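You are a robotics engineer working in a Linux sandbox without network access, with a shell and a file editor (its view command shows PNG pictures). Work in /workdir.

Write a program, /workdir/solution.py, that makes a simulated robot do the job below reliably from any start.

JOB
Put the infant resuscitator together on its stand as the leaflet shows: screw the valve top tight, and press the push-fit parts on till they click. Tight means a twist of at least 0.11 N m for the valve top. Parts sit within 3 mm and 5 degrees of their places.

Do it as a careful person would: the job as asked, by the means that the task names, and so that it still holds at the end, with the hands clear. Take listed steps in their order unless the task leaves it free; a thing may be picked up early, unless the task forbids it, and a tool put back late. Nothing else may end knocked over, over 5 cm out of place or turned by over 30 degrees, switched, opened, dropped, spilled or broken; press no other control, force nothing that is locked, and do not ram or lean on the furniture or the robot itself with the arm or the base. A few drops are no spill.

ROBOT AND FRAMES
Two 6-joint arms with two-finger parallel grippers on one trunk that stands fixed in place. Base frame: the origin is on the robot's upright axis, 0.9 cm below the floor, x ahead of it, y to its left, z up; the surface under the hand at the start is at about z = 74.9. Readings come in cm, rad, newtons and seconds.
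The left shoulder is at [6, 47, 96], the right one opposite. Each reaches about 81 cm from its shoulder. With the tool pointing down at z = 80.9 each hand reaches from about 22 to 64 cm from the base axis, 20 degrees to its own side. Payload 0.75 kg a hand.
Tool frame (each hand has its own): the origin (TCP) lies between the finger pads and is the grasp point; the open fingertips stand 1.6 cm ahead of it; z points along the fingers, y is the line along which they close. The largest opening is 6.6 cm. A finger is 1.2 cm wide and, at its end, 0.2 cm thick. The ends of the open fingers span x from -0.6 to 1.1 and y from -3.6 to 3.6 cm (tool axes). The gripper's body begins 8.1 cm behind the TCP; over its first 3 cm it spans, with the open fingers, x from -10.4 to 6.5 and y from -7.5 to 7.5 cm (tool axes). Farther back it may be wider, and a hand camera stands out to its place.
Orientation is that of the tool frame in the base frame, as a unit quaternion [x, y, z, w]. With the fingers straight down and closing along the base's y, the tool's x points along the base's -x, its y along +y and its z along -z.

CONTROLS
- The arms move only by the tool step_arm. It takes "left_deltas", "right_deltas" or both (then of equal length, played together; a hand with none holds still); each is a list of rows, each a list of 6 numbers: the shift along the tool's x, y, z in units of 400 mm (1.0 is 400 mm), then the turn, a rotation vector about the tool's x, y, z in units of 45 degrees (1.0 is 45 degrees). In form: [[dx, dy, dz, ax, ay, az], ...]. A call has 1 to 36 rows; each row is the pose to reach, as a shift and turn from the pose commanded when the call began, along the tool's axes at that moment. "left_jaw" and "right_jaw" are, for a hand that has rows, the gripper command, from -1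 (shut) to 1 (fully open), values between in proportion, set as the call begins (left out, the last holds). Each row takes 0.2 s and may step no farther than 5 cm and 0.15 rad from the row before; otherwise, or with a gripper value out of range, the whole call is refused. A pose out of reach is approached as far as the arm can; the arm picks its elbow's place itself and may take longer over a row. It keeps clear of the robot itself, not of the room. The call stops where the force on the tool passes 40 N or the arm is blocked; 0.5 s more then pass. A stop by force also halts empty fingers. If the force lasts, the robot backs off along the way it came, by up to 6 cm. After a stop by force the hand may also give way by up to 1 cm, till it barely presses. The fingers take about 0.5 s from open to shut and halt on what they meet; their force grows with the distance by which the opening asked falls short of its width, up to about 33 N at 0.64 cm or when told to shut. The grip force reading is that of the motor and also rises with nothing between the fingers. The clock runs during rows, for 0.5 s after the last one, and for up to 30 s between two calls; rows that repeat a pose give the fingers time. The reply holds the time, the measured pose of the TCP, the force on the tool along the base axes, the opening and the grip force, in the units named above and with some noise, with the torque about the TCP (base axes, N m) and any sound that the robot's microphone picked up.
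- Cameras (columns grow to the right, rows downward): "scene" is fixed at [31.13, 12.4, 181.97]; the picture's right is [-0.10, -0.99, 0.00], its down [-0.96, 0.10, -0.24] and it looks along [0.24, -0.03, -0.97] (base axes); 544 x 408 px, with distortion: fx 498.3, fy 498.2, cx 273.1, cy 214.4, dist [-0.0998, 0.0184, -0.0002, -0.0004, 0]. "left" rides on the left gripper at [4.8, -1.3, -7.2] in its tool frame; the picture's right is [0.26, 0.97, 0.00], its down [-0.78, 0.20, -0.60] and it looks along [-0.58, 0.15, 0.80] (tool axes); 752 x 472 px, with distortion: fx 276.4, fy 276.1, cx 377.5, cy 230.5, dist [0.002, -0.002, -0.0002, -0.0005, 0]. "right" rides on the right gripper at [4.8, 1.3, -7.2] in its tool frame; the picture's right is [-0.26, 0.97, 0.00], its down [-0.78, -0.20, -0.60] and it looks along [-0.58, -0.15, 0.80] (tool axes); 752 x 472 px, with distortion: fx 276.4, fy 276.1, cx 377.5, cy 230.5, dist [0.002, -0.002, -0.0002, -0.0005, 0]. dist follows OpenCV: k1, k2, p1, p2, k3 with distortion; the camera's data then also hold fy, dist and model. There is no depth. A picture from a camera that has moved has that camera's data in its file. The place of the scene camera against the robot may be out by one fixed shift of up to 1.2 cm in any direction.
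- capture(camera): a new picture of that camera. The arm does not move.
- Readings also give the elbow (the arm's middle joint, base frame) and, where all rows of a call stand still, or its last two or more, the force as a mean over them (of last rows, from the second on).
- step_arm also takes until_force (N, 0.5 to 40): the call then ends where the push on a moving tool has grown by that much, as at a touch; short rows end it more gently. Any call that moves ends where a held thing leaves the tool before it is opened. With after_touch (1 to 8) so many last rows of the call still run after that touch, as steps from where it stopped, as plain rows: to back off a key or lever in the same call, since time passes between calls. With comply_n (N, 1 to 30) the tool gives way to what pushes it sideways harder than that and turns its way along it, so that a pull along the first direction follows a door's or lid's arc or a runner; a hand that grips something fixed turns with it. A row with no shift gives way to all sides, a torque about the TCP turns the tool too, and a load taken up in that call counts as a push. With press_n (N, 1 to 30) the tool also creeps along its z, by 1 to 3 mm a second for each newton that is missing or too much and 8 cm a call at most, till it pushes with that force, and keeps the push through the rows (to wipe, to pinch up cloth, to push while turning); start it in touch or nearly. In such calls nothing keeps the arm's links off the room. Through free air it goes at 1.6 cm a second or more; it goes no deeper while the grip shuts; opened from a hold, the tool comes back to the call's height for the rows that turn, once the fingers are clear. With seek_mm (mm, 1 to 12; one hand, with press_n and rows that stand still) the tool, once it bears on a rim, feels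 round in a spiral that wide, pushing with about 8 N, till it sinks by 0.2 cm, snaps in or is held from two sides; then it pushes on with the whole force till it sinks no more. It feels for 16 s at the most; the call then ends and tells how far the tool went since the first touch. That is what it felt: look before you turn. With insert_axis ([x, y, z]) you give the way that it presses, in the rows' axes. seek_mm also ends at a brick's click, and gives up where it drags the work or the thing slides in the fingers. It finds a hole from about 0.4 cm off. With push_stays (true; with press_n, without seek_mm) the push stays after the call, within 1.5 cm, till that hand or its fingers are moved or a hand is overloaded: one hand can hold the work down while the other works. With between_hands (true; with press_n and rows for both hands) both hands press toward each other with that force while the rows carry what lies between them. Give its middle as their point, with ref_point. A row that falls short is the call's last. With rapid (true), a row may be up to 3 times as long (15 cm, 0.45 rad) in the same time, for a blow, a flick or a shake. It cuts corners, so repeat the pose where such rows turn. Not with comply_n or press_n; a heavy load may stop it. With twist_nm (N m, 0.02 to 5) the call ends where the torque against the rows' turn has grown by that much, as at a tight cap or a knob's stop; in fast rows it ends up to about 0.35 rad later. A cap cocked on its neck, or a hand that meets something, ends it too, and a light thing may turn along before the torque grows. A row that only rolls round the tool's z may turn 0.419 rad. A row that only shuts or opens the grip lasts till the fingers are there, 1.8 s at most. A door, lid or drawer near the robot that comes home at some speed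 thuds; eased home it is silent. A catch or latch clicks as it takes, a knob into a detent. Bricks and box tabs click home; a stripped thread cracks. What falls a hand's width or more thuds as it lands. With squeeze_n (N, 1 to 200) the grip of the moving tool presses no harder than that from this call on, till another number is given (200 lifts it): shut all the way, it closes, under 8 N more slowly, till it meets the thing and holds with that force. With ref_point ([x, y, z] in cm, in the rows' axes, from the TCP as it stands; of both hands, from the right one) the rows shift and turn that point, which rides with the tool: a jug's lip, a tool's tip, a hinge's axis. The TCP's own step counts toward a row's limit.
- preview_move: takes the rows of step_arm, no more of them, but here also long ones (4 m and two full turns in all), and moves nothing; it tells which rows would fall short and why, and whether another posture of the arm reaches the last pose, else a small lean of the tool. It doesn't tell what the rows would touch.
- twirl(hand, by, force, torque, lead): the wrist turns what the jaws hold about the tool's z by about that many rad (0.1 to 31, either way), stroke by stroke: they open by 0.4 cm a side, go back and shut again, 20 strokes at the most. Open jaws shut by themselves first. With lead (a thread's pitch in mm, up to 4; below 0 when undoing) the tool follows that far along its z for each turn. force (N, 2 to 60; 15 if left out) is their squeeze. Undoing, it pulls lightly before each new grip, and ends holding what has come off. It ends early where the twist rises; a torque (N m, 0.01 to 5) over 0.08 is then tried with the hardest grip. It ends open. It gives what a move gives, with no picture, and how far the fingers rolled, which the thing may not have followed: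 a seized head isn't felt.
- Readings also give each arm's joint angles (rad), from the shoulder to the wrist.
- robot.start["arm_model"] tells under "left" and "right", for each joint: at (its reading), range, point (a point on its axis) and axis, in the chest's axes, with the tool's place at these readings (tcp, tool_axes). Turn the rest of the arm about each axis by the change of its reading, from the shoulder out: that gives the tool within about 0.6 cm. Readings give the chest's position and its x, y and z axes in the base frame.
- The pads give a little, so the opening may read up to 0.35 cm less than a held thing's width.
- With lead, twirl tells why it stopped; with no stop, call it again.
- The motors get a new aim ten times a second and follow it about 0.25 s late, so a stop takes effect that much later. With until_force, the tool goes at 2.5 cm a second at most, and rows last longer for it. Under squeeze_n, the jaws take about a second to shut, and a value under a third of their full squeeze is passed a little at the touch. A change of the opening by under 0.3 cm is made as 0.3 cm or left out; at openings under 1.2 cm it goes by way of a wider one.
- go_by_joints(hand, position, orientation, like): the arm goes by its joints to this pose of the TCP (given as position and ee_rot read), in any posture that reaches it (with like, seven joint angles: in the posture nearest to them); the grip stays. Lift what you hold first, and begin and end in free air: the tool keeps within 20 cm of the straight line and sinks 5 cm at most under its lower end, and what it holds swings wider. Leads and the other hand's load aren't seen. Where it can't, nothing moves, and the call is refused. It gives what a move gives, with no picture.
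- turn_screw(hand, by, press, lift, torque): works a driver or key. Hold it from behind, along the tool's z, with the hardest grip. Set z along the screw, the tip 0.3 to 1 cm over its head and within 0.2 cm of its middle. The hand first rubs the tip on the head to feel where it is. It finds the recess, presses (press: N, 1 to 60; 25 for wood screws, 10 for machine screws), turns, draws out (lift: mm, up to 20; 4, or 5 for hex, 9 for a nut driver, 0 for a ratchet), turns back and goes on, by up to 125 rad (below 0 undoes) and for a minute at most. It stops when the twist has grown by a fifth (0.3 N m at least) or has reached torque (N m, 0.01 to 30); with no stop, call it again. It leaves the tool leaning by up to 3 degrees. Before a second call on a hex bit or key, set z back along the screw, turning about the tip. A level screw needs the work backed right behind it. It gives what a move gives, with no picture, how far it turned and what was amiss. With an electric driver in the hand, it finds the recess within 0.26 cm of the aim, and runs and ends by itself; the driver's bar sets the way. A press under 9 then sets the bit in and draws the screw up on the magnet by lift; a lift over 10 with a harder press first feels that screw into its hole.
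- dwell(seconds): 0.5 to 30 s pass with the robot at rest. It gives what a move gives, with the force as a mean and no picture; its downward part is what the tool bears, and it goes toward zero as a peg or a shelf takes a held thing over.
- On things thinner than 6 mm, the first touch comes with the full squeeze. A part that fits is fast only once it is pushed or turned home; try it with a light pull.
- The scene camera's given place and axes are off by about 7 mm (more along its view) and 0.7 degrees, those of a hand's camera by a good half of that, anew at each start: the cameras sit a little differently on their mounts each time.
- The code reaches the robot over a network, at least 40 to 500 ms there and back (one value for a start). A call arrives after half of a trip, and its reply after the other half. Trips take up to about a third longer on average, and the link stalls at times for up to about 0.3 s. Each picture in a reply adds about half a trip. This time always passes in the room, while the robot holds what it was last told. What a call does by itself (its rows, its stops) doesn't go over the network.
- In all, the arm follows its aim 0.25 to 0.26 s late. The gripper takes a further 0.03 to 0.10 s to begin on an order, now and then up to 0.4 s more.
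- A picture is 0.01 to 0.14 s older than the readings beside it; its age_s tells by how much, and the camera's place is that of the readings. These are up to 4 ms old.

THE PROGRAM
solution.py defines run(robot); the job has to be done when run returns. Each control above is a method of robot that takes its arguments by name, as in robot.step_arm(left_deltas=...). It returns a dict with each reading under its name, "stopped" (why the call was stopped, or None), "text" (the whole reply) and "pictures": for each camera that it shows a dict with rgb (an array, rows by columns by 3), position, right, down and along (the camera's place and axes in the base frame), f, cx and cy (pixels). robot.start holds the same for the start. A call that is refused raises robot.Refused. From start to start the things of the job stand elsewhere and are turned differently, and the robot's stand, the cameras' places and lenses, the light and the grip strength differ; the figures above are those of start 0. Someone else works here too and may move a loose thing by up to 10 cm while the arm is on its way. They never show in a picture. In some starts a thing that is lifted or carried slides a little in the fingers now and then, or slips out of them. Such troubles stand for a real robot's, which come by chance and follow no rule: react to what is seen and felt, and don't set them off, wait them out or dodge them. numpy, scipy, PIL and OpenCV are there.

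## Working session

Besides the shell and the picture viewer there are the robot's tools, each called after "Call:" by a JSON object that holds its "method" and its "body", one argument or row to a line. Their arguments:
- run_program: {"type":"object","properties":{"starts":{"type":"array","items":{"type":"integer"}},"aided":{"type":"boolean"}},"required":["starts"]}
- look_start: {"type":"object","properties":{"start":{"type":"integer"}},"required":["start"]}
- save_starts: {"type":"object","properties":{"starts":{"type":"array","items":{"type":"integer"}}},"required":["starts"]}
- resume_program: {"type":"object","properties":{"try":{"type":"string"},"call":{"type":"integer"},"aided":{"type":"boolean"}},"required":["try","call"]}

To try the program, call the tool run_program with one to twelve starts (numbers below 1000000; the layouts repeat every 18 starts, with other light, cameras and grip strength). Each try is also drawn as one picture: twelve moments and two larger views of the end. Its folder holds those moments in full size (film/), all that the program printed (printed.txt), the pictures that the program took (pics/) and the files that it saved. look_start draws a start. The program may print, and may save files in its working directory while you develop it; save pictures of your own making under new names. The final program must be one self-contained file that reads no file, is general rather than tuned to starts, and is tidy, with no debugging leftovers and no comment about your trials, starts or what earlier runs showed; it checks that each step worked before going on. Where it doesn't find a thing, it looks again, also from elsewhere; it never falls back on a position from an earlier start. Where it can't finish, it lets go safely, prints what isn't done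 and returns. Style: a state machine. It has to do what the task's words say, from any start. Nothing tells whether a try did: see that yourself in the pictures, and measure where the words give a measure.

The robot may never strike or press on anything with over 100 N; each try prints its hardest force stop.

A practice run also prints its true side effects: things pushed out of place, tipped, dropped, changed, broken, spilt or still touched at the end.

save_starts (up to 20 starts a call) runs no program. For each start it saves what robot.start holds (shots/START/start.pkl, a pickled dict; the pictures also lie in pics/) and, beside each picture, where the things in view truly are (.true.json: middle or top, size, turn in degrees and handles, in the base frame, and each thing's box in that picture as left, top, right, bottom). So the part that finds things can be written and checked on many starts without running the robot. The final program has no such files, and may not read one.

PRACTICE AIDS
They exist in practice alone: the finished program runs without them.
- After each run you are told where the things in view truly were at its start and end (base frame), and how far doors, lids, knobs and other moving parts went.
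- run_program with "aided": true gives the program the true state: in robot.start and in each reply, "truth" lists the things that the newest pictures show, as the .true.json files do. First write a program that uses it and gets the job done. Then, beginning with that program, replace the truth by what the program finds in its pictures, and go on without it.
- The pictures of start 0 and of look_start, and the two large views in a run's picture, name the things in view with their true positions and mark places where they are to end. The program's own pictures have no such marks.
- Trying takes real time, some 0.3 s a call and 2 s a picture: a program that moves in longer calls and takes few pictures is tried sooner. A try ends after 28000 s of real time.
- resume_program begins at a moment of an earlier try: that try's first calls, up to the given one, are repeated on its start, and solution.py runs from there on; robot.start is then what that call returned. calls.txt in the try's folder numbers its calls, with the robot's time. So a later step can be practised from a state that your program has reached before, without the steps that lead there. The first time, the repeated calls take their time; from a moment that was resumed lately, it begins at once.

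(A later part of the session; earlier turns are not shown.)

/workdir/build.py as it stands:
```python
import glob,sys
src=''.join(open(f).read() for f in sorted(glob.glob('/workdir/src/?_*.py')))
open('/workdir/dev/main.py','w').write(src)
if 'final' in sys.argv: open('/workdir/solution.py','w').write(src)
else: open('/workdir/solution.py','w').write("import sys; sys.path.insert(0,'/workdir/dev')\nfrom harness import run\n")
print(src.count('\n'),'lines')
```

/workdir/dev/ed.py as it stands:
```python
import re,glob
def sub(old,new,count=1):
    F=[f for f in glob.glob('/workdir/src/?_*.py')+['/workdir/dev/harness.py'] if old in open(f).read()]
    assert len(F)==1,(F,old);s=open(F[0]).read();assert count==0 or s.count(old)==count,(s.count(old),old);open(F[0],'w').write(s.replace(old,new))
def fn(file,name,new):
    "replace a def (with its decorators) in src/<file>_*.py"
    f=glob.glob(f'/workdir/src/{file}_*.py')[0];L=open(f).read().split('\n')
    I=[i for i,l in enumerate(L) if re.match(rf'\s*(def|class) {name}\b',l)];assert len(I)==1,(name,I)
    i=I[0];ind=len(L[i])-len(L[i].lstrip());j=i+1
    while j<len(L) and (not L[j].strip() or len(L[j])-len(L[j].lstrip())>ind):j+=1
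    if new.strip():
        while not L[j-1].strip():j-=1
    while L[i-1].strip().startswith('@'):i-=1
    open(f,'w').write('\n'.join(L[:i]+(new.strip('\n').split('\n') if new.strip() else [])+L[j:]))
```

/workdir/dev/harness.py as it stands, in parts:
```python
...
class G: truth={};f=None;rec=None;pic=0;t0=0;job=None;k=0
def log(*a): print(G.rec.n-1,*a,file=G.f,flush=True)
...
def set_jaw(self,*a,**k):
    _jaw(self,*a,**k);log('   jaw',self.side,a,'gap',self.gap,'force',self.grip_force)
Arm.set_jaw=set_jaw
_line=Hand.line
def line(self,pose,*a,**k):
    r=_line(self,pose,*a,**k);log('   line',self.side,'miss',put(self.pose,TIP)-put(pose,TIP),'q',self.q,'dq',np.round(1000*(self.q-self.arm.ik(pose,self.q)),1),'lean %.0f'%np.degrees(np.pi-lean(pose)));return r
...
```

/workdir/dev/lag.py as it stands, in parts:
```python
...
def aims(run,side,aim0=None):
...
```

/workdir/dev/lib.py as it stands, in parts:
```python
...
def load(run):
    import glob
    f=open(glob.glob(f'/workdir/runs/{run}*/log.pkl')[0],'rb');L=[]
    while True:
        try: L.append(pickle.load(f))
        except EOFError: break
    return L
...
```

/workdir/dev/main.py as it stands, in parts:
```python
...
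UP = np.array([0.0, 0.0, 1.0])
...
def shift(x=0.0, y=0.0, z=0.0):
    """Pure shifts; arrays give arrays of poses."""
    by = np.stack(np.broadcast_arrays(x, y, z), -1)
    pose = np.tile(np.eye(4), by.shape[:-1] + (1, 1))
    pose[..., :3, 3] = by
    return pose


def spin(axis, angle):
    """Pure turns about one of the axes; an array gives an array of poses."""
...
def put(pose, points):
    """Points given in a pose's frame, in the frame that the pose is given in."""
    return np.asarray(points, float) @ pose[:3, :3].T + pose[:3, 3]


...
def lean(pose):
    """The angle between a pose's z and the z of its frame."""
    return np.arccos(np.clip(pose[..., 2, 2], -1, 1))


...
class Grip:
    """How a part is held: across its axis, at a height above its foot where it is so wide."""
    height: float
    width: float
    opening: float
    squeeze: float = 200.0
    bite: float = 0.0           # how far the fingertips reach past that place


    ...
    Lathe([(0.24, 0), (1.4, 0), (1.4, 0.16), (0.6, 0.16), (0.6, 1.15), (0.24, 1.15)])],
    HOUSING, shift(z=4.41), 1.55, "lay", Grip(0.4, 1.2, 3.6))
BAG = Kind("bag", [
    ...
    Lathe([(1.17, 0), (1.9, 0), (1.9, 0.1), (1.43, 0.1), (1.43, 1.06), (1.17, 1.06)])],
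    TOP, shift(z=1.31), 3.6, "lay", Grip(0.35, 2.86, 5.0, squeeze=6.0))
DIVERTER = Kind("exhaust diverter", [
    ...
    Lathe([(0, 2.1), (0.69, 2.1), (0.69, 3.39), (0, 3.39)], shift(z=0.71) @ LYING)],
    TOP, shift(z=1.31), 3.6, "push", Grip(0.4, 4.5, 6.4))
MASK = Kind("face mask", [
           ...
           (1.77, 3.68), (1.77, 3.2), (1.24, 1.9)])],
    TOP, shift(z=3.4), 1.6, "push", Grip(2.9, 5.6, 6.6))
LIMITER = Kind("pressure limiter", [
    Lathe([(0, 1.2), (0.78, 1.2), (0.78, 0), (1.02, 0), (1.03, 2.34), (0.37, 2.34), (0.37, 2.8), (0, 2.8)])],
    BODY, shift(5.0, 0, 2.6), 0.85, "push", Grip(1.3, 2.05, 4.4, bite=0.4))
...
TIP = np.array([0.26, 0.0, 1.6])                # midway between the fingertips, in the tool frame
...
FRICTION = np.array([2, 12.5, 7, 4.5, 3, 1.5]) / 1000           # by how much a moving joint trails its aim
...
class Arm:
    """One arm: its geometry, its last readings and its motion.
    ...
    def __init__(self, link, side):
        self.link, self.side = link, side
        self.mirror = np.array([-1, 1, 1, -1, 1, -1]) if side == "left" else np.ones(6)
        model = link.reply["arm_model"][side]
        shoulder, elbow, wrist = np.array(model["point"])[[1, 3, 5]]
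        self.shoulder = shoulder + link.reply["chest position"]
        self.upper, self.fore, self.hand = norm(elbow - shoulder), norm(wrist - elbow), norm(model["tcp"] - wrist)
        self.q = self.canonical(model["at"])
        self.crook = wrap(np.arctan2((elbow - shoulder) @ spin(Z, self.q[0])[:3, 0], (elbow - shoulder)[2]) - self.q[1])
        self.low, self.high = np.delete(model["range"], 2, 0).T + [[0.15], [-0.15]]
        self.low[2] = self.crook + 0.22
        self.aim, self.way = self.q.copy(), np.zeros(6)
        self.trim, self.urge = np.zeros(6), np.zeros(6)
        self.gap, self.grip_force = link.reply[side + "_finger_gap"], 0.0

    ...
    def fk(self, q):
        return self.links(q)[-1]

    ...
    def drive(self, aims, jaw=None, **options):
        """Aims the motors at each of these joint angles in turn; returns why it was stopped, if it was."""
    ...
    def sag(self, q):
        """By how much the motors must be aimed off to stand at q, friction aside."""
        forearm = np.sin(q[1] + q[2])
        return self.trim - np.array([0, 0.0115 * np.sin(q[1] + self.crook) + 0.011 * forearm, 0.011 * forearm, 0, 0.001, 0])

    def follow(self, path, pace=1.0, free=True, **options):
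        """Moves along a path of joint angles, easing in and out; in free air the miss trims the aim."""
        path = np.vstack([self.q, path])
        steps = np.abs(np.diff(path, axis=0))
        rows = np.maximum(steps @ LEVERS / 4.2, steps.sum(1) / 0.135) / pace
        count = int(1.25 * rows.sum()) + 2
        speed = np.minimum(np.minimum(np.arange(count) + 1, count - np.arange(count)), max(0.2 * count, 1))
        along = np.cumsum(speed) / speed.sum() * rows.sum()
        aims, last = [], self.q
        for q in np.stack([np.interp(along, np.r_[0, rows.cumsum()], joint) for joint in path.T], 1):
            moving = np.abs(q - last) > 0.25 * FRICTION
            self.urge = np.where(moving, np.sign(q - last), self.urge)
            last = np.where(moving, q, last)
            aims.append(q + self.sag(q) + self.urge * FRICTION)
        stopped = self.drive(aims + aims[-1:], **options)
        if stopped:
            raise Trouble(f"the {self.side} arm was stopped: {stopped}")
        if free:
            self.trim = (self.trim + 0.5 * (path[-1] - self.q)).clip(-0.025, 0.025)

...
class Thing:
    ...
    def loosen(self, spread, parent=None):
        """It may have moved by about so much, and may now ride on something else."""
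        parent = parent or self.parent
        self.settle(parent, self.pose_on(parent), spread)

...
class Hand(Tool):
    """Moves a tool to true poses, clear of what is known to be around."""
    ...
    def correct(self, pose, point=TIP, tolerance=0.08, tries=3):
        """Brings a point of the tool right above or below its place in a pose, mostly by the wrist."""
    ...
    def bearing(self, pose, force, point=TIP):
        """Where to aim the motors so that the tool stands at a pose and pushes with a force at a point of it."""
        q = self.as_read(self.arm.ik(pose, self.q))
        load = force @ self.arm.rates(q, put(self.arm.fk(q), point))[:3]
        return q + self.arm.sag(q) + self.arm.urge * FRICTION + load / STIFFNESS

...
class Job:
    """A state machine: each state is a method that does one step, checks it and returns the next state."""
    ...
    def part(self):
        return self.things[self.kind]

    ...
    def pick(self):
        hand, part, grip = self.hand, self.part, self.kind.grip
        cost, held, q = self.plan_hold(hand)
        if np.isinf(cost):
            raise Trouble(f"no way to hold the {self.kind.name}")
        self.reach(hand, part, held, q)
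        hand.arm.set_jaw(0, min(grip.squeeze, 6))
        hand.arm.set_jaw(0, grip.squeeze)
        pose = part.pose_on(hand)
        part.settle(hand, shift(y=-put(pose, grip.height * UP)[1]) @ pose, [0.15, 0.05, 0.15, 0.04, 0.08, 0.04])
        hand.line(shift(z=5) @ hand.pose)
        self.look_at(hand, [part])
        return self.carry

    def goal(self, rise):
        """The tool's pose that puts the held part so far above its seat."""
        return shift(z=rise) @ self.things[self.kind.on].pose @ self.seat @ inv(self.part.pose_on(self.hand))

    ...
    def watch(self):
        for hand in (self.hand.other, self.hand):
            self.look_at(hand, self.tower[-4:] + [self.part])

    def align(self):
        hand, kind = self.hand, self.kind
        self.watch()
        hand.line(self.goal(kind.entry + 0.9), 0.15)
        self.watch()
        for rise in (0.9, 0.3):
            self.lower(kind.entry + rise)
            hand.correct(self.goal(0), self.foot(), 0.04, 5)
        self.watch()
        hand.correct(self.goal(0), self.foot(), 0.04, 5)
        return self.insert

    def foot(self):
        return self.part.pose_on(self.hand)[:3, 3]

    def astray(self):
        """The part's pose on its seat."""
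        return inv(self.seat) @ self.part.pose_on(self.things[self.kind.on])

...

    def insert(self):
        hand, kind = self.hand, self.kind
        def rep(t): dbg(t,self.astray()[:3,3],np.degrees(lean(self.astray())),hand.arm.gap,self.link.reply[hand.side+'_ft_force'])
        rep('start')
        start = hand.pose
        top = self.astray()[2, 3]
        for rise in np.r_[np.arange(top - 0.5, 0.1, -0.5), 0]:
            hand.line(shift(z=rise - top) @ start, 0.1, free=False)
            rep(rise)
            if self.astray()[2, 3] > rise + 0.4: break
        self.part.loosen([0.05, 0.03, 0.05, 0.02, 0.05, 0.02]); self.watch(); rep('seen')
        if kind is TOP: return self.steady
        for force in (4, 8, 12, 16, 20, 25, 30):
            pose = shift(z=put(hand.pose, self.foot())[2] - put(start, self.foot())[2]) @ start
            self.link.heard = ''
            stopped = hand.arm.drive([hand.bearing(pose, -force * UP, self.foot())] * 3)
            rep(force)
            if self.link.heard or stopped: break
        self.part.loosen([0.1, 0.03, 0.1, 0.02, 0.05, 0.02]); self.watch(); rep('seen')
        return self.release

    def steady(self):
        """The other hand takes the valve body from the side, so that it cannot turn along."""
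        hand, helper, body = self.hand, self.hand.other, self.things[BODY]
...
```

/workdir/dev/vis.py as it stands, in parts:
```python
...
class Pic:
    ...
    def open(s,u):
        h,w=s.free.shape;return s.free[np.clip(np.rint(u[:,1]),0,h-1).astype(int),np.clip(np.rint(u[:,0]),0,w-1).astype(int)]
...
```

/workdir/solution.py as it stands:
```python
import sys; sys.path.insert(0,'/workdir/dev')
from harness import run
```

```bash
cd /workdir && ./lg 017 'dbg|!!|STATE (app|ins)|jaw|Error|Trouble'
```

```text
493    jaw right (6.4,) gap 6.39 force 0.1
496    dbg END [-0.1  -0.04  0.03] 0.51 -0.0 valve top [38.4, -2.4, 95.3] yaw -31 tilt 0 valve body [36.4, -2.6, 91.8] yaw -174 tilt 0
496 STATE approach membrane ring t 963 cpu 1
510    jaw right (0, 6.0) gap 1.61 force 4.3
511    jaw right (0, 6.0) gap 1.61 force 4.1
537 STATE insert membrane ring t 1046 cpu 6
537    dbg start [ 0.   -0.08  3.95] 0.73 1.59 [-5.6, -6.8, -0.5]
538    dbg 3.45 [-0.18  0.08  3.93] 0.85 1.59 [3.6, 5.0, 7.8]
540    dbg seen [-0.31  0.34  3.87] 2.62 1.59 [3.6, 5.0, 7.8]
541    dbg 4 [-0.23  0.32  3.66] 2.47 1.61 [5.9, 7.2, 7.4]
542    dbg 8 [-0.18  0.23  3.37] 1.99 1.63 [4.9, 7.3, 12.7]
543    dbg 12 [-0.25  0.19  3.19] 1.98 2.02 [-0.6, -0.7, 11.6]
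544    dbg 16 [-0.26  0.19  3.18] 2.09 2.6 [-2.1, -1.4, 19.4]
545    dbg 20 [-0.26  0.19  3.18] 2.05 2.69 [0.7, 2.5, 23.6]
546    dbg 25 [-0.27  0.22  3.14] 2.11 2.69 [7.3, 11.2, 33.7]
547    dbg 30 [-0.25  0.24  3.14] 2.11 2.69 [1.3, 5.0, 33.0]
549    dbg seen [-0.25  0.07  3.58] 3.26 2.69 [1.3, 5.0, 33.0]
551   !! ['heard: thud']
551    jaw right (5.0,) gap 4.99 force 0.1
554    dbg END [-0.   -0.01 -0.8 ] 1.6 -0.01 membrane ring [43.1, 25.6, 74.8] yaw -90 tilt 113 valve body [36.4, -2.6, 91.8] yaw -174 tilt 0
554 STATE approach exhaust diverter t 1065 cpu 9
566    jaw right (0, 6) gap 4.44 force 8.0
567    jaw right (0, 200.0) gap 4.39 force 31.9
594 STATE insert exhaust diverter t 1145 cpu 14
594    dbg start [ 0.04 -0.05  3.9 ] 0.91 4.37 [-1.5, -2.0, 1.2]
595    dbg 3.4 [ 0.17 -0.    3.62] 0.86 4.37 [2.6, 3.4, 4.5]
596    dbg 2.9 [0.21 0.03 3.29] 0.77 4.37 [1.6, 2.8, 4.9]
597    dbg 2.4 [0.24 0.08 2.66] 0.75 4.37 [2.2, 2.8, 4.9]
598    dbg 1.9 [0.32 0.18 2.27] 0.74 4.37 [4.3, 5.9, 8.1]
599    dbg 1.4 [0.4  0.33 2.31] 1.36 4.37 [6.7, 9.0, 13.7]
601    dbg seen [0.41 0.27 2.25] 1.26 4.37 [6.7, 9.0, 13.7]
602    dbg 4 [ 0.14 -0.05  2.2 ] 0.44 4.37 [-6.7, -8.9, 2.8]
603    dbg 8 [ 0.16 -0.02  2.19] 0.46 4.37 [3.0, 3.4, 11.3]
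604    dbg 12 [ 0.17 -0.07  1.91] 0.39 4.37 [-5.3, -8.1, 9.6]
605    dbg 16 [ 0.16 -0.09  1.87] 0.4 4.37 [3.8, 3.9, 20.1]
606    dbg 20 [ 0.1  -0.11  1.73] 0.44 4.37 [-6.0, -7.9, 18.5]
607    dbg 25 [ 0.04 -0.2   0.93] 1.1 4.37 [-0.7, -1.1, 21.7]
608    dbg 30 [ 0.01 -0.24 -0.72] 1.94 4.39 [1.7, 1.6, 20.9]
610    dbg seen [ 0.11 -0.13 -1.36] 1.64 4.39 [1.7, 1.6, 20.9]
612    jaw right (6.4,) gap 6.39 force 0.0
615    dbg END [0.07 0.   0.18] 1.02 24.83 exhaust diverter [38.9, -2.0, 95.2] yaw -137 tilt 0 valve body [36.4, -2.8, 91.8] yaw -170 tilt 0
615 STATE approach face mask t 1171 cpu 17
625    jaw right (0, 6) gap 3.66 force 5.5
626    jaw right (0, 200.0) gap 2.65 force 31.5
644 STATE insert face mask t 1245 cpu 22
644    dbg start [0.03 0.03 2.03] 0.76 5.31 [11.4, 15.7, 3.7]
645    dbg 1.53 [0.06 0.08 1.58] 0.66 5.31 [11.8, 14.4, 3.2]
646    dbg 1.03 [0.02 0.01 1.09] 0.59 5.31 [10.6, 13.3, 3.8]
647    dbg 0.53 [0.04 0.09 0.59] 0.59 5.31 [-0.1, 1.3, 5.5]
648    dbg 0.0 [-0.01  0.02  0.13] 0.82 5.31 [1.4, 2.0, 4.4]
650    dbg seen [-0.03 -0.    0.14] 0.9 5.31 [1.4, 2.0, 4.4]
651    dbg 4 [ 0.02 -0.02 -0.2 ] 0.94 5.31 [2.8, 2.8, 7.3]
652    dbg 8 [-0.04  0.09 -0.26] 0.65 5.31 [2.2, 3.2, 11.9]
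653    dbg 12 [-0.04  0.08 -0.27] 0.74 5.31 [1.1, 3.1, 16.3]
654    dbg 16 [-0.01  0.09 -0.25] 0.62 5.31 [-1.1, -1.0, 18.2]
655    dbg 20 [-0.02  0.09 -0.26] 0.64 5.31 [5.3, 8.3, 28.2]
656    dbg 25 [-0.01  0.09 -0.27] 0.59 5.31 [0.7, 1.9, 29.2]
657    dbg 30 [ 0.03  0.08 -0.27] 0.56 5.31 [0.8, 1.9, 32.3]
659    dbg seen [-0.05  0.07 -0.25] 0.93 5.31 [0.8, 1.9, 32.3]
661    jaw right (6.6,) gap 6.6 force 0.0
664    dbg END [-0.01  0.05 -0.19] 0.81 0.0 face mask [38.5, -2.4, 98.1] yaw -86 tilt 0 valve body [36.4, -2.8, 91.8] yaw -170 tilt 0
664 STATE approach pressure limiter t 1269 cpu 25
677    jaw right (0, 6) gap 2.02 force 7.3
678    jaw right (0, 200.0) gap 1.98 force 31.0
699 STATE insert pressure limiter t 1340 cpu 30
699    dbg start [-0.01  0.    1.2 ] 0.51 1.98 [-0.1, -1.0, 5.0]
700    dbg 0.7 [-0.    0.01  0.76] 0.39 1.98 [-0.6, 0.4, 5.7]
701    dbg 0.2 [-0.01  0.02  0.3 ] 0.32 1.98 [-0.8, 0.3, 4.9]
702    dbg 0.0 [-0.01  0.02  0.16] 0.44 1.98 [1.9, 2.9, 6.0]
704    dbg seen [0.01 0.04 0.17] 0.61 1.98 [1.9, 2.9, 6.0]
705    dbg 4 [-0.02  0.08  0.03] 0.52 1.98 [1.0, 1.9, 3.8]
706    dbg 8 [-0.09  0.35 -0.07] 0.51 1.98 [-1.5, 0.5, 7.8]
707    dbg 12 [-0.09  0.38 -0.08] 0.57 1.98 [-0.6, 0.8, 13.6]
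708   !! ['heard: snap']
708    dbg 16 [-0.15  0.39 -0.19] 1.3 1.98 [-0.4, -0.3, 16.5]
710    dbg seen [-0.22  0.21 -0.26] 1.41 1.98 [-0.4, -0.3, 16.5]
712    jaw right (4.4,) gap 4.37 force 0.0
715    dbg END [ 0.    0.02 -0.05] 1.26 0.0 pressure limiter [33.5, -3.2, 93.8] yaw -109 tilt 0 valve body [36.5, -2.7, 91.8] yaw -171 tilt 0
```

```bash
cd /workdir && cat > dev/show.py <<'E'
"show.py run first last [pattern] [max]: sheet of fit overlays"
import sys,glob,cv2,re,numpy as np
d=glob.glob(f'/workdir/runs/{sys.argv[1]}*')[0] if sys.argv[1]!='r' else '/tmp/replay'
a,b=int(sys.argv[2]),int(sys.argv[3]);pat=sys.argv[4] if len(sys.argv)>4 else '';m=int(sys.argv[5]) if len(sys.argv)>5 else 18
L=[l for l in open(d+'/log.txt') if '   see ' in l]
F=[f for f,l in zip(sorted(glob.glob(d+'/fits/*')),L) if a<=int(l.split()[0])<=b and re.search(pat,l)]
if len(F)>m: F=[F[int(i)] for i in np.linspace(0,len(F)-1,m)]
I=[cv2.imread(f) for f in F];n=min(6,len(I))
while len(I)%n:I.append(I[0]*0)
cv2.imwrite('/workdir/view/a.png',np.vstack([np.hstack(I[i:i+n]) for i in range(0,len(I),n)]))
E
python dev/show.py 017 505 660 'ring.*sh (0.[2-9]|1)|diverter|mask' 30
```

```text
(no output)
```

View /workdir/view/a.png

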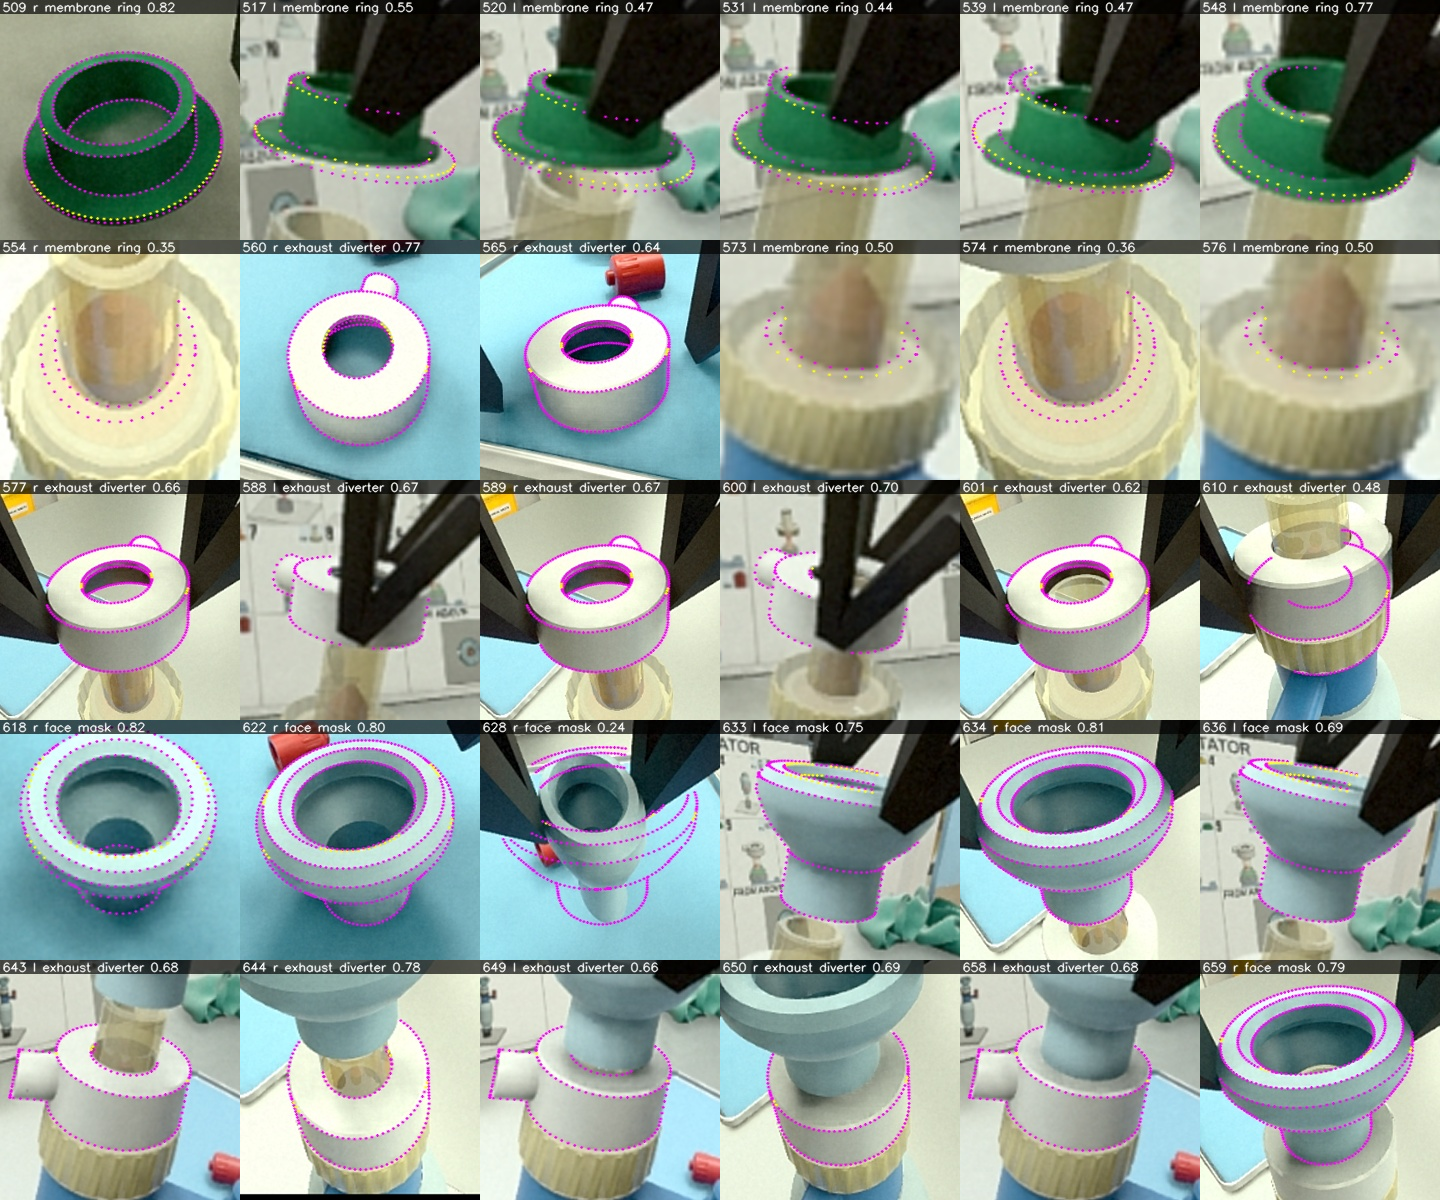

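```bash
cd /workdir
cd dev; cat > cfg.py <<'E'
from harness import *
RESUME=('017',594);STATE='more'
def more(self):
    hand,arm=self.hand,self.hand.arm
    P=shift(z=2)@hand.pose;e1=np.eye(6)[1]
    def tip(): return put(arm.fk(arm.q),TIP)
    R={}
    def go(name,f):
        a,q=tip(),arm.q.copy();f();R.setdefault(name,[]).append(np.r_[(tip()-a)@spin(Z,q[0])[:3,:3]*10,1000*(arm.q-q)])
    def mid(): return arm.q+arm.sag(arm.q)
    for k in range(10):
        for v in 'ABCD':
            hand.line(shift(z=.7)@P,.15);hand.line(P,.15)
            n=G.rec.n;hand.correct(P,TIP,.04,5);R.setdefault('corr',[]).append(np.r_[(put(hand.pose,TIP)-put(P,TIP))*10,G.rec.n-n,1000*arm.trim[:5]])
            if v=='A': go(v,lambda:hand.line(shift(z=-.5)@hand.pose,.1))
            if v=='B': go(v,lambda:arm.drive([mid()+e1*(.009+FRICTION[1])]))
            if v=='C': go(v,lambda:arm.drive([mid()+e1*(s+FRICTION[1]) for s in (0,.003,.006,.009)]))
            if v=='D':
                go('still',lambda:arm.drive([arm.aim]*2));go('mid',lambda:arm.drive([mid()]));go('still2',lambda:arm.drive([arm.aim]*8))
    for k,v in R.items(): log('dbg',k,np.mean(v,0),np.std(v,0))
Job.more=more
def stop(job,name): return False
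E
```

```text
(no output)
```

Call:
{"method": "resume_program", "body": {
  "try": "017_start17",
  "call": 594,
  "aided": true
}}

```text
start 17: the program ran to its end; ended at 1503 s after 242 calls; force stops 0; side effects: resus diverter is still touched; picture: runs/018_start17/film.png
truly, at the start (base frame, cm): resuscitator stand middle [57.4, -11.7, 75.0], turned -92.0 degrees; intake housing middle [46.4, 19.3, 77.0], turned -8.0 degrees; intake disc middle [47.1, 30.8, 74.6], turned 102.0 degrees; lip valve middle [52.9, -44.0, 74.5], turned -44.0 degrees; membrane ring middle [55.8, -33.9, 73.7], turned -116.0 degrees; resuscitator bag middle [58.4, 30.5, 77.1], turned -98.0 degrees; valve body middle [56.8, 17.1, 76.0], turned 93.0 degrees; valve top middle [34.3, -31.1, 76.5], turned -97.0 degrees; exhaust diverter middle [40.3, -24.1, 74.8], turned 81.0 degrees; face mask middle [41.5, -37.4, 76.0], turned -45.0 degrees; pressure limiter middle [39.8, -30.1, 75.0], turned 20.0 degrees; valve parts tray middle [39.8, -31.8, 73.9], turned -97.0 degrees; bag parts tray middle [54.6, 24.0, 73.9], turned -103.0 degrees
truly, at the end (base frame, cm): resuscitator stand middle [38.4, -2.4, 75.0], turned -87.0 degrees; intake housing middle [38.4, -2.4, 77.5], turned -17.0 degrees; lip valve middle [38.4, -2.4, 94.5], turned -17.0 degrees; membrane ring middle [43.1, 25.6, 74.8], turned -90.0 degrees; resuscitator bag middle [38.4, -2.4, 84.5], turned 38.0 degrees; valve body middle [36.4, -2.6, 91.8], turned -174.0 degrees; valve top middle [38.4, -2.4, 95.3], turned -31.0 degrees; exhaust diverter middle [39.1, -2.3, 100.8], turned 176.0 degrees; face mask middle [41.5, -37.4, 76.0], turned -45.0 degrees; pressure limiter middle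 [39.8, -30.1, 75.0], turned 21.0 degrees; valve parts tray middle [39.8, -31.8, 73.9], turned -97.0 degrees; bag parts tray middle [54.6, 24.0, 73.9], turned -103.0 degrees
```

```bash
cd /workdir && ./lg 018
```

```text
594 STATE more exhaust diverter t 1145 cpu 0
836 dbg corr [ 0.05 -0.01 -0.39  2.55 -0.08 -0.46 -3.94 -0.95  0.98] [0.24 0.33 2.04 1.8  0.68 2.76 3.04 1.54 2.53]
836 dbg A [  0.78  -0.01  -2.88   0.06  -0.15  10.55  -0.26 -14.04   0.2 ] [0.36 0.43 1.24 0.54 0.48 4.53 1.35 4.74 0.6 ]
836 dbg B [ 0.5   0.29 -3.21  0.14  5.78  0.44  1.01 -1.73  0.  ] [0.37 0.54 2.45 0.53 4.18 1.02 3.24 2.   0.  ]
836 dbg C [ 0.39  0.24 -3.29  0.03  6.17 -0.1   1.06 -0.6   0.2 ] [0.56 0.36 1.47 0.48 2.35 0.77 2.32 2.53 1.08]
836 dbg still [-0.   -0.   -0.    0.    0.    0.01 -0.01  0.    0.  ] [0.02 0.   0.01 0.   0.02 0.03 0.01 0.05 0.  ]
836 dbg mid [ 0.34  0.25 -0.11  0.09  0.01  0.64  0.95 -2.26  0.  ] [0.58 0.45 0.4  0.27 0.33 0.89 2.13 2.98 0.  ]
836 dbg still2 [-0.09  0.05 -0.02  0.04  0.   -0.04  0.13  0.48  0.  ] [0.33 0.13 0.19 0.07 0.13 0.39 0.68 1.71 0.  ]
```

```bash
cd /workdir && python - <<'E'
import sys; sys.path.insert(0,'dev')
import lib, numpy as np
for r,h in (('010','left'),('017','right')):
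    L=lib.load(r);last=0
    for n,name,kw,o in L:
        g=o.get(h+'_finger_gap')
        if g is None: continue
        if abs(g-last)>0.1 and (h+'_jaw' not in kw or kw[h+'_jaw']<-0.9): print(r,n,name,len(kw.get(h+'_deltas',[])),kw.get('squeeze_n'),last,'->',g,o[h+'_grasp_force'],pos,o[h+'_position'],o['time_s'])
        last=g;pos=o[h+'_position']
E
grep -E 'STATE|dbg' runs/010*/log.txt | awk '$1>120&&$1<206' | cut -c1-80
```

```text
127 STATE carry intake disc t 272 cpu 13
130 STATE align intake disc t 289 cpu 13
148 STATE insert intake disc t 307 cpu 15
148    dbg start [-0.   -0.04  1.97] 1.45 0.44 [-0.1, -0.2, 2.3]
149    dbg 1.47 [-0.1  -0.22  1.84] 1.58 0.44 [-1.4, 1.1, 3.8]
150    dbg 0.97 [-0.21 -0.39  1.7 ] 1.8 0.44 [1.3, -2.2, 7.8]
152    dbg seen [-0.19 -0.36  1.71] 3.47 0.44 [1.3, -2.2, 7.8]
153    dbg 4 [-0.08 -0.12  1.52] 3.21 0.97 [0.3, -0.3, 2.9]
154    dbg 8 [0.14 0.31 0.67] 3.16 1.06 [2.3, -2.3, 5.6]
155    dbg 12 [0.04 0.15 0.24] 3.14 1.06 [1.2, -2.1, 11.7]
157    dbg seen [0.05 0.11 0.2 ] 1.07 1.06 [1.2, -2.1, 11.7]
157 STATE release intake disc t 315 cpu 16
162    dbg END [-0.   -0.06  0.16] 0.84 0.0
162 STATE approach bag t 322 cpu 16
166 STATE pick bag t 339 cpu 17
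178 STATE carry bag t 369 cpu 18
182 STATE align bag t 391 cpu 19
194 STATE insert bag t 402 cpu 20
194    dbg start [-0.01  0.06  2.85] 0.99 5.89 [2.0, -2.1, 2.6]
195    dbg 2.35 [0.02 0.13 2.55] 1.06 5.89 [0.5, -0.6, 4.8]
196    dbg 1.85 [0.08 0.13 2.09] 1.13 5.89 [2.3, -2.1, 4.3]
197    dbg 1.35 [0.1  0.14 1.65] 1.07 5.89 [2.3, -1.7, 4.0]
198    dbg 0.85 [0.17 0.13 1.03] 0.94 5.89 [2.4, -1.4, 4.1]
199    dbg 0.35 [0.2  0.11 0.97] 0.59 5.89 [1.3, -0.2, 7.1]
201    dbg seen [0.17 0.16 1.  ] 0.58 5.89 [1.3, -0.2, 7.1]
202    dbg 4 [-0.15 -0.    0.52] 1.12 5.89 [0.5, -0.5, 2.6]
203    dbg 8 [-0.14 -0.06  0.23] 1.04 5.89 [3.2, -2.8, 7.7]
204    dbg 12 [-0.1  -0.06  0.15] 0.73 5.89 [-0.2, 0.1, 14.0]
205    dbg 16 [-0.04 -0.06  0.13] 0.31 5.89 [4.4, -2.0, 18.6]Traceback (most recent call last):
  File "<stdin>", line 8, in <module>
NameError: name 'pos' is not defined. Did you mean: 'pow'?
```

```bash
cd /workdir && python - <<'E'
import sys; sys.path.insert(0,'dev')
import lib, numpy as np
for r,h in (('010','left'),('017','right')):
    L=lib.load(r);last=0;pos=0
    for n,name,kw,o in L:
        g=o.get(h+'_finger_gap')
        if g is None: continue
        if n and abs(g-last)>0.1 and (h+'_jaw' not in kw or kw[h+'_jaw']<-0.9): print(r,n,len(kw.get(h+'_deltas',[])),kw.get('squeeze_n'),last,'->',g,o[h+'_grasp_force'],pos,o[h+'_position'],o['time_s'])
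        last=g;pos=o[h+'_position']
E
```

```text
010 64 12 6 6.6 -> 4.28 7.3 [46.33, 19.5, 78.76] [46.3, 19.53, 78.67] 168.2
010 124 12 6 3.61 -> 0.55 7.2 [46.9, 31.16, 76.36] [46.86, 31.17, 76.33] 266.9
010 125 5 200.0 0.55 -> 0.44 33.5 [46.86, 31.17, 76.33] [46.83, 31.14, 76.37] 268.6
010 153 3 None 0.44 -> 0.97 33.8 [38.23, -2.7, 82.99] [38.09, -2.5, 82.79] 313.0
010 175 12 6 6.58 -> 5.8 4.8 [58.09, 32.28, 78.08] [58.07, 32.28, 78.02] 361.9
010 176 5 200.0 5.8 -> 5.13 28.3 [58.07, 32.28, 78.02] [58.09, 32.21, 78.08] 363.5
010 180 24 None 5.13 -> 5.89 33.0 [50.3, 9.84, 88.21] [39.15, -2.02, 90.15] 380.7
010 230 12 6 6.21 -> 3.89 6.0 [57.53, 15.83, 78.07] [57.62, 15.87, 78.02] 467.9
017 510 12 6.0 4.99 -> 1.61 4.3 [55.89, -34.89, 75.35] [55.91, -34.93, 75.31] 1000.7
017 543 3 None 1.63 -> 2.02 8.4 [38.67, -3.32, 99.72] [38.61, -3.28, 99.53] 1052.6
017 544 3 None 2.02 -> 2.6 10.1 [38.61, -3.28, 99.53] [38.62, -3.27, 99.49] 1053.8
017 550 3 None 2.69 -> 1.61 6.2 [38.65, -3.28, 99.49] [38.62, -3.24, 99.64] 1060.5
017 566 12 6 6.6 -> 4.44 8.0 [40.29, -24.41, 75.94] [40.29, -24.41, 75.94] 1100.5
017 625 12 6 6.39 -> 3.66 5.5 [42.21, -37.66, 79.35] [42.15, -37.72, 79.2] 1206.2
017 626 5 200.0 3.66 -> 2.65 31.5 [42.15, -37.72, 79.2] [42.16, -37.72, 79.21] 1207.8
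017 630 25 None 2.62 -> 5.22 33.3 [44.76, -20.01, 95.91] [38.21, -3.7, 103.39] 1223.8
017 677 12 6 4.39 -> 2.02 7.3 [40.23, -30.67, 76.5] [40.18, -30.6, 76.35] 1301.5
```

```bash
cd /workdir/dev && python - <<'E'
from ed import *
sub('''        self.trim, self.urge = np.zeros(6), np.zeros(6)''','''        self.trim, self.friction, self.urge = np.zeros(6), FRICTION.copy(), np.zeros(6)''')
sub('''            aims.append(q + self.sag(q) + self.urge * FRICTION)''','''            aims.append(q + self.sag(q) + self.urge * self.friction)''')
sub('''            self.trim = (self.trim + 0.5 * (path[-1] - self.q)).clip(-0.025, 0.025)''','''            miss = (path[-1] - self.q).clip(-0.008, 0.008) * (steps.sum(0) > 0.25 * FRICTION)
            self.trim = (self.trim + 0.2 * miss).clip(-0.025, 0.025)
            self.friction = (self.friction + 0.2 * miss * self.urge).clip(0.3 * FRICTION, 2 * FRICTION + 0.004)''')
sub("self.arm.urge * FRICTION + load","self.arm.urge * self.arm.friction + load")
sub('''    squeeze: float = 200.0
''','''    shut_to: float = 0.0        # a soft part would squash if the fingers closed any farther
''')
sub("Grip(0.35, 2.86, 5.0, squeeze=6.0)","Grip(0.35, 2.86, 5.0, shut_to=2.65)")
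sub("Grip(2.9, 5.6, 6.6)","Grip(2.9, 5.6, 6.6, shut_to=5.2)")
sub("Grip(0.4, 1.2, 3.6)","Grip(0.4, 1.2, 3.6, shut_to=1.0)")
sub('''TOP, shift(z=1.31), 3.6, "push"''','''TOP, shift(z=1.45), 3.6, "push"''')
sub('''        hand.arm.set_jaw(0, min(grip.squeeze, 6))
        hand.arm.set_jaw(0, grip.squeeze)
''','''        hand.arm.set_jaw(grip.shut_to, 6)
        hand.arm.set_jaw(grip.shut_to)
''')
fn('h','align','''
    def align(self):
        hand, kind = self.hand, self.kind
        self.watch()
        hand.line(self.goal(kind.entry + 0.7), 0.15)
        self.watch()
        return self.insert
''')
fn('h','lower','')
fn('h','insert','''
    def insert(self):
        hand, kind = self.hand, self.kind
        def rep(t): dbg(t,self.astray()[:3,3],np.degrees(lean(self.astray())),hand.arm.gap,self.link.reply[hand.side+'_ft_force'][2])
        stalls = 0
        while self.astray()[2, 3] > 0.1 and stalls < 3:
            height = self.astray()[2, 3]
            if not stalls:
                hand.correct(self.goal(0), self.foot(), 0.04, 4)
            hand.line(self.goal(height - 0.25 - 0.1 * stalls), 0.1, free=height > kind.entry + 0.5)
            stalls = stalls + 1 if self.astray()[2, 3] > height - 0.06 else 0
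            rep(stalls)
        self.part.loosen([0.05, 0.03, 0.2, 0.02, 0.05, 0.02]); self.watch(); rep('seen')
        if self.astray()[2, 3] > 1.2: return None
        hand.arm.set_jaw(0)
        for force in (4, 8, 12, 16, 20, 25, 30):
            self.link.heard = ''
            stopped = hand.arm.drive([hand.bearing(self.goal(self.astray()[2, 3]), -force * UP, self.foot())] * 3)
            rep(force)
            if self.link.heard or stopped or self.astray()[2, 3] < -0.5: break
        self.part.loosen([0.1, 0.03, 0.3, 0.02, 0.05, 0.02]); self.watch(); rep('seen')
        return self.release
''')
sub('''_line=Hand.line''','''_follow=Arm.follow
def follow(self,path,pace=1.,free=True,**k):
    if not hasattr(self,'friction'): self.friction=FRICTION.copy()
    q=self.q.copy();_follow(self,path,pace,free,**k)
    if free: print(self.side=='left' and 1 or 0,*q,*path[-1],*self.aim,*self.q,*self.urge,file=open('moves.txt','a'))
Arm.follow=follow;Arm.friction=FRICTION
_line=Hand.line''')
E
cat > cfg.py <<'E'
from harness import *
RESUME=('017',496)
def stop(job,name): return job.kind is LIMITER
E
cd .. && python build.py
```

```text
1486 lines
```

Call:
{"method": "resume_program", "body": {
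  "try": "017_start17",
  "call": 496,
  "aided": true
}}

```text
start 17: the program ran to its end; ended at 1442 s after 301 calls; force stops 0; side effects: none; picture: runs/019_start17/film.png
truly, at the start (base frame, cm): resuscitator stand middle [57.4, -11.7, 75.0], turned -92.0 degrees; intake housing middle [46.4, 19.3, 77.0], turned -8.0 degrees; intake disc middle [47.1, 30.8, 74.6], turned 102.0 degrees; lip valve middle [52.9, -44.0, 74.5], turned -44.0 degrees; membrane ring middle [55.8, -33.9, 73.7], turned -116.0 degrees; resuscitator bag middle [58.4, 30.5, 77.1], turned -98.0 degrees; valve body middle [56.8, 17.1, 76.0], turned 93.0 degrees; valve top middle [34.3, -31.1, 76.5], turned -97.0 degrees; exhaust diverter middle [40.3, -24.1, 74.8], turned 81.0 degrees; face mask middle [41.5, -37.4, 76.0], turned -45.0 degrees; pressure limiter middle [39.8, -30.1, 75.0], turned 20.0 degrees; valve parts tray middle [39.8, -31.8, 73.9], turned -97.0 degrees; bag parts tray middle [54.6, 24.0, 73.9], turned -103.0 degrees
truly, at the end (base frame, cm): resuscitator stand middle [38.4, -2.4, 75.0], turned -87.0 degrees; membrane ring middle [56.0, -33.8, 73.7], turned -123.0 degrees; resuscitator bag middle [38.5, -2.5, 84.5], turned 36.0 degrees; valve body middle [36.5, -2.6, 91.8], turned -176.0 degrees; valve top middle [38.5, -2.5, 95.3], turned -32.0 degrees; exhaust diverter middle [39.0, -2.5, 95.1], turned 179.0 degrees; face mask middle [38.5, -2.5, 97.9], turned -89.0 degrees; pressure limiter middle [39.7, -29.9, 75.1], turned 110.0 degrees; bag parts tray middle [54.6, 24.0, 73.9], turned -103.0 degrees; valve parts tray middle [39.8, -31.8, 73.9], turned -97.0 degrees
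```

```bash
cd /workdir && ./lg 019 'dbg|!!|STATE (app|ins)|jaw|Error|Trouble' 120; python dev/show.py 019 505 900 'ring.*sh (0.[2-9]|1)|mask' 18
```

```text
496 STATE approach membrane ring t 963 cpu 0
511    jaw right (2.65, 6) gap 2.62 force 0.6
512    jaw right (2.65,) gap 2.62 force 0.3
522 STATE insert membrane ring t 1024 cpu 4
527    dbg 0 [-0.03 -0.04  4.09] 0.11 2.6 -7.4
530    dbg 0 [-0.01 -0.11  3.76] 0.26 2.6 4.9
535    dbg 0 [0.07 0.01 3.45] 0.33 2.6 -4.5
540    dbg 0 [ 0.09 -0.04  2.77] 0.29 2.6 2.9
545    dbg 0 [ 0.08 -0.03  2.29] 0.17 2.6 -5.6
550    dbg 0 [-0.    0.04  1.89] 0.1 2.6 5.4
555    dbg 0 [ 0.05 -0.03  1.81] 0.26 2.6 -6.1
557    dbg 0 [ 0.07 -0.03  1.53] 0.16 2.6 5.5
562    dbg 0 [ 0.04 -0.06  1.23] 0.07 2.6 3.4
565    dbg 0 [-0.02  0.01  0.97] 0.16 2.6 5.3
566    dbg 0 [-0.06 -0.02  0.73] 0.11 2.6 4.3
571    dbg 0 [0.08 0.01 0.33] 0.32 2.6 -1.0
576    dbg 0 [ 0.1  -0.07 -0.08] 0.46 2.6 4.4
578    dbg seen [ 0.23 -0.23 -0.14] 0.51 2.6 4.4
579    jaw right (0,) gap 2.05 force 33.4
580    dbg 4 [ 0.18 -0.14 -0.14] 0.22 2.05 8.4
581    dbg 8 [ 0.18 -0.13 -0.14] 0.2 2.05 13.7
582    dbg 12 [ 0.17 -0.13 -0.17] 0.24 2.05 15.9
583    dbg 16 [ 0.17 -0.09 -0.16] 0.21 2.05 23.3
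584    dbg 20 [ 0.13 -0.04 -0.14] 0.19 2.05 28.6
585    dbg 25 [ 0.13 -0.05 -0.11] 0.13 2.05 31.6
586    dbg 30 [ 0.18 -0.04 -0.15] 0.24 2.05 36.0
588    dbg seen [ 0.07 -0.12 -0.22] 2.46 2.05 36.0
590    jaw right (5.0,) gap 5.06 force 0.0
593    dbg END [-0.  0.  0.] 0.0 0.0 membrane ring [56.0, -33.8, 73.7] yaw -123 tilt 0 valve body [36.5, -2.7, 91.8] yaw
593 STATE approach exhaust diverter t 1114 cpu 7
609    jaw right (0.0, 6) gap 4.46 force 6.4
610    jaw right (0.0,) gap 4.42 force 30.9
620 STATE insert exhaust diverter t 1179 cpu 12
625    dbg 0 [-0.11  0.08  3.96] 0.37 4.37 3.4
630    dbg 0 [ 0.18 -0.16  3.6 ] 0.2 4.37 -0.2
633    dbg 0 [0.14 0.   3.38] 0.21 4.37 3.8
638    dbg 0 [-0.06  0.03  3.09] 0.27 4.37 2.6
643    dbg 0 [-0.14  0.11  2.83] 0.27 4.37 3.5
648    dbg 0 [ 0.1  -0.05  2.46] 0.45 4.37 -0.4
653    dbg 0 [0.04 0.07 2.37] 0.04 4.37 2.3
658    dbg 0 [0.02 0.1  2.3 ] 0.24 4.37 2.9
663    dbg 1 [0.15 0.16 2.26] 0.67 4.37 1.4
664    dbg 0 [-0.07 -0.07  1.92] 0.14 4.37 1.3
669    dbg 0 [-0.   -0.02  1.33] 0.42 4.37 -4.6
670    dbg 0 [0.2  0.12 1.23] 0.16 4.37 5.7
673    dbg 0 [0.17 0.16 1.02] 0.18 4.37 0.2
675    dbg 0 [0.11 0.1  0.96] 0.23 4.37 1.2
680    dbg 0 [0.07 0.02 0.84] 0.34 4.37 0.3
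685    dbg 0 [0.12 0.05 0.72] 0.56 4.37 0.5
690    dbg 0 [-0.08 -0.07  0.44] 0.32 4.37 4.8
692    dbg 0 [ 0.01 -0.04  0.15] 0.2 4.37 0.3
697    dbg 1 [0.22 0.1  0.15] 0.67 4.37 7.8
698    dbg 0 [0.06 0.02 0.09] 0.13 4.37 3.3
700    dbg seen [0.07 0.04 0.08] 0.21 4.37 3.3
701    jaw right (0,) gap 4.37 force 29.5
702    dbg 4 [0.06 0.05 0.07] 0.23 4.37 8.5
703    dbg 8 [0.05 0.06 0.08] 0.19 4.37 10.8
704    dbg 12 [0.04 0.05 0.05] 0.18 4.37 18.9
705    dbg 16 [0.05 0.01 0.06] 0.23 4.37 21.9
706    dbg 20 [-0.03 -0.07 -0.09] 0.45 4.32 20.9
707   !! ['heard: snap']
707    dbg 25 [-0.2  -0.2  -0.71] 1.2 4.28 26.0
709    dbg seen [-0.09 -0.09 -1.44] 1.87 4.28 26.0
711    jaw right (6.4,) gap 6.37 force 0.1
714    dbg END [ 0.01 -0.03  0.02] 0.26 -7.21 exhaust diverter [39.0, -2.5, 95.1] yaw 179 tilt 0 valve body [36.5, -2.6,
714 STATE approach face mask t 1301 cpu 15
726    jaw right (5.2, 6) gap 5.13 force 0.8
727    jaw right (5.2,) gap 5.13 force 0.3
738 STATE insert face mask t 1367 cpu 20
743    dbg 0 [-0.03  0.17  1.9 ] 0.29 5.38 1.8
748    dbg 0 [0.1  0.12 1.72] 0.09 5.38 0.8
753    dbg 0 [0.13 0.14 1.47] 0.22 5.38 1.2
757    dbg 1 [0.05 0.19 1.44] 0.44 5.38 4.0
758    dbg 0 [ 0.04 -0.    1.12] 0.11 5.38 3.1
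759    dbg 0 [0.03 0.01 1.01] 0.12 5.38 2.5
760    dbg 1 [0.03 0.01 1.01] 0.12 5.38 2.8
761    dbg 0 [0.04 0.   0.87] 0.09 5.38 2.2
762    dbg 0 [ 0.06 -0.01  0.7 ] 0.07 5.38 2.1
767    dbg 1 [-0.04 -0.06  0.7 ] 0.23 5.38 1.9
768    dbg 0 [-0.05  0.12  0.57] 0.58 5.38 5.0
773    dbg 0 [0.02 0.11 0.43] 0.31 5.38 0.5
778    dbg 0 [0.06 0.26 0.14] 0.41 5.38 2.2
783    dbg 0 [-0.08  0.16 -0.14] 0.31 5.38 2.0
785    dbg seen [-0.03  0.09 -0.18] 0.41 5.38 2.0
786    jaw right (0,) gap 5.34 force 30.8
787    dbg 4 [-0.05  0.08 -0.2 ] 0.52 5.34 6.3
788    dbg 8 [-0.01  0.05 -0.22] 0.44 5.34 8.3
789    dbg 12 [-0.09  0.11 -0.19] 0.59 5.34 17.4
790   !! ['heard: snap']
790    dbg 16 [-0.    0.04 -0.3 ] 0.38 5.34 19.8
792    dbg seen [-0.03  0.04 -0.32] 0.2 5.34 19.8
794    jaw right (6.6,) gap 6.6 force 0.1
797    dbg END [ 0.    0.02 -0.3 ] 0.25 -0.0 face mask [38.5, -2.5, 97.9] yaw -89 tilt 0 valve body [36.5, -2.6, 91.8] y
797 STATE approach pressure limiter t 1441 cpu 23
```

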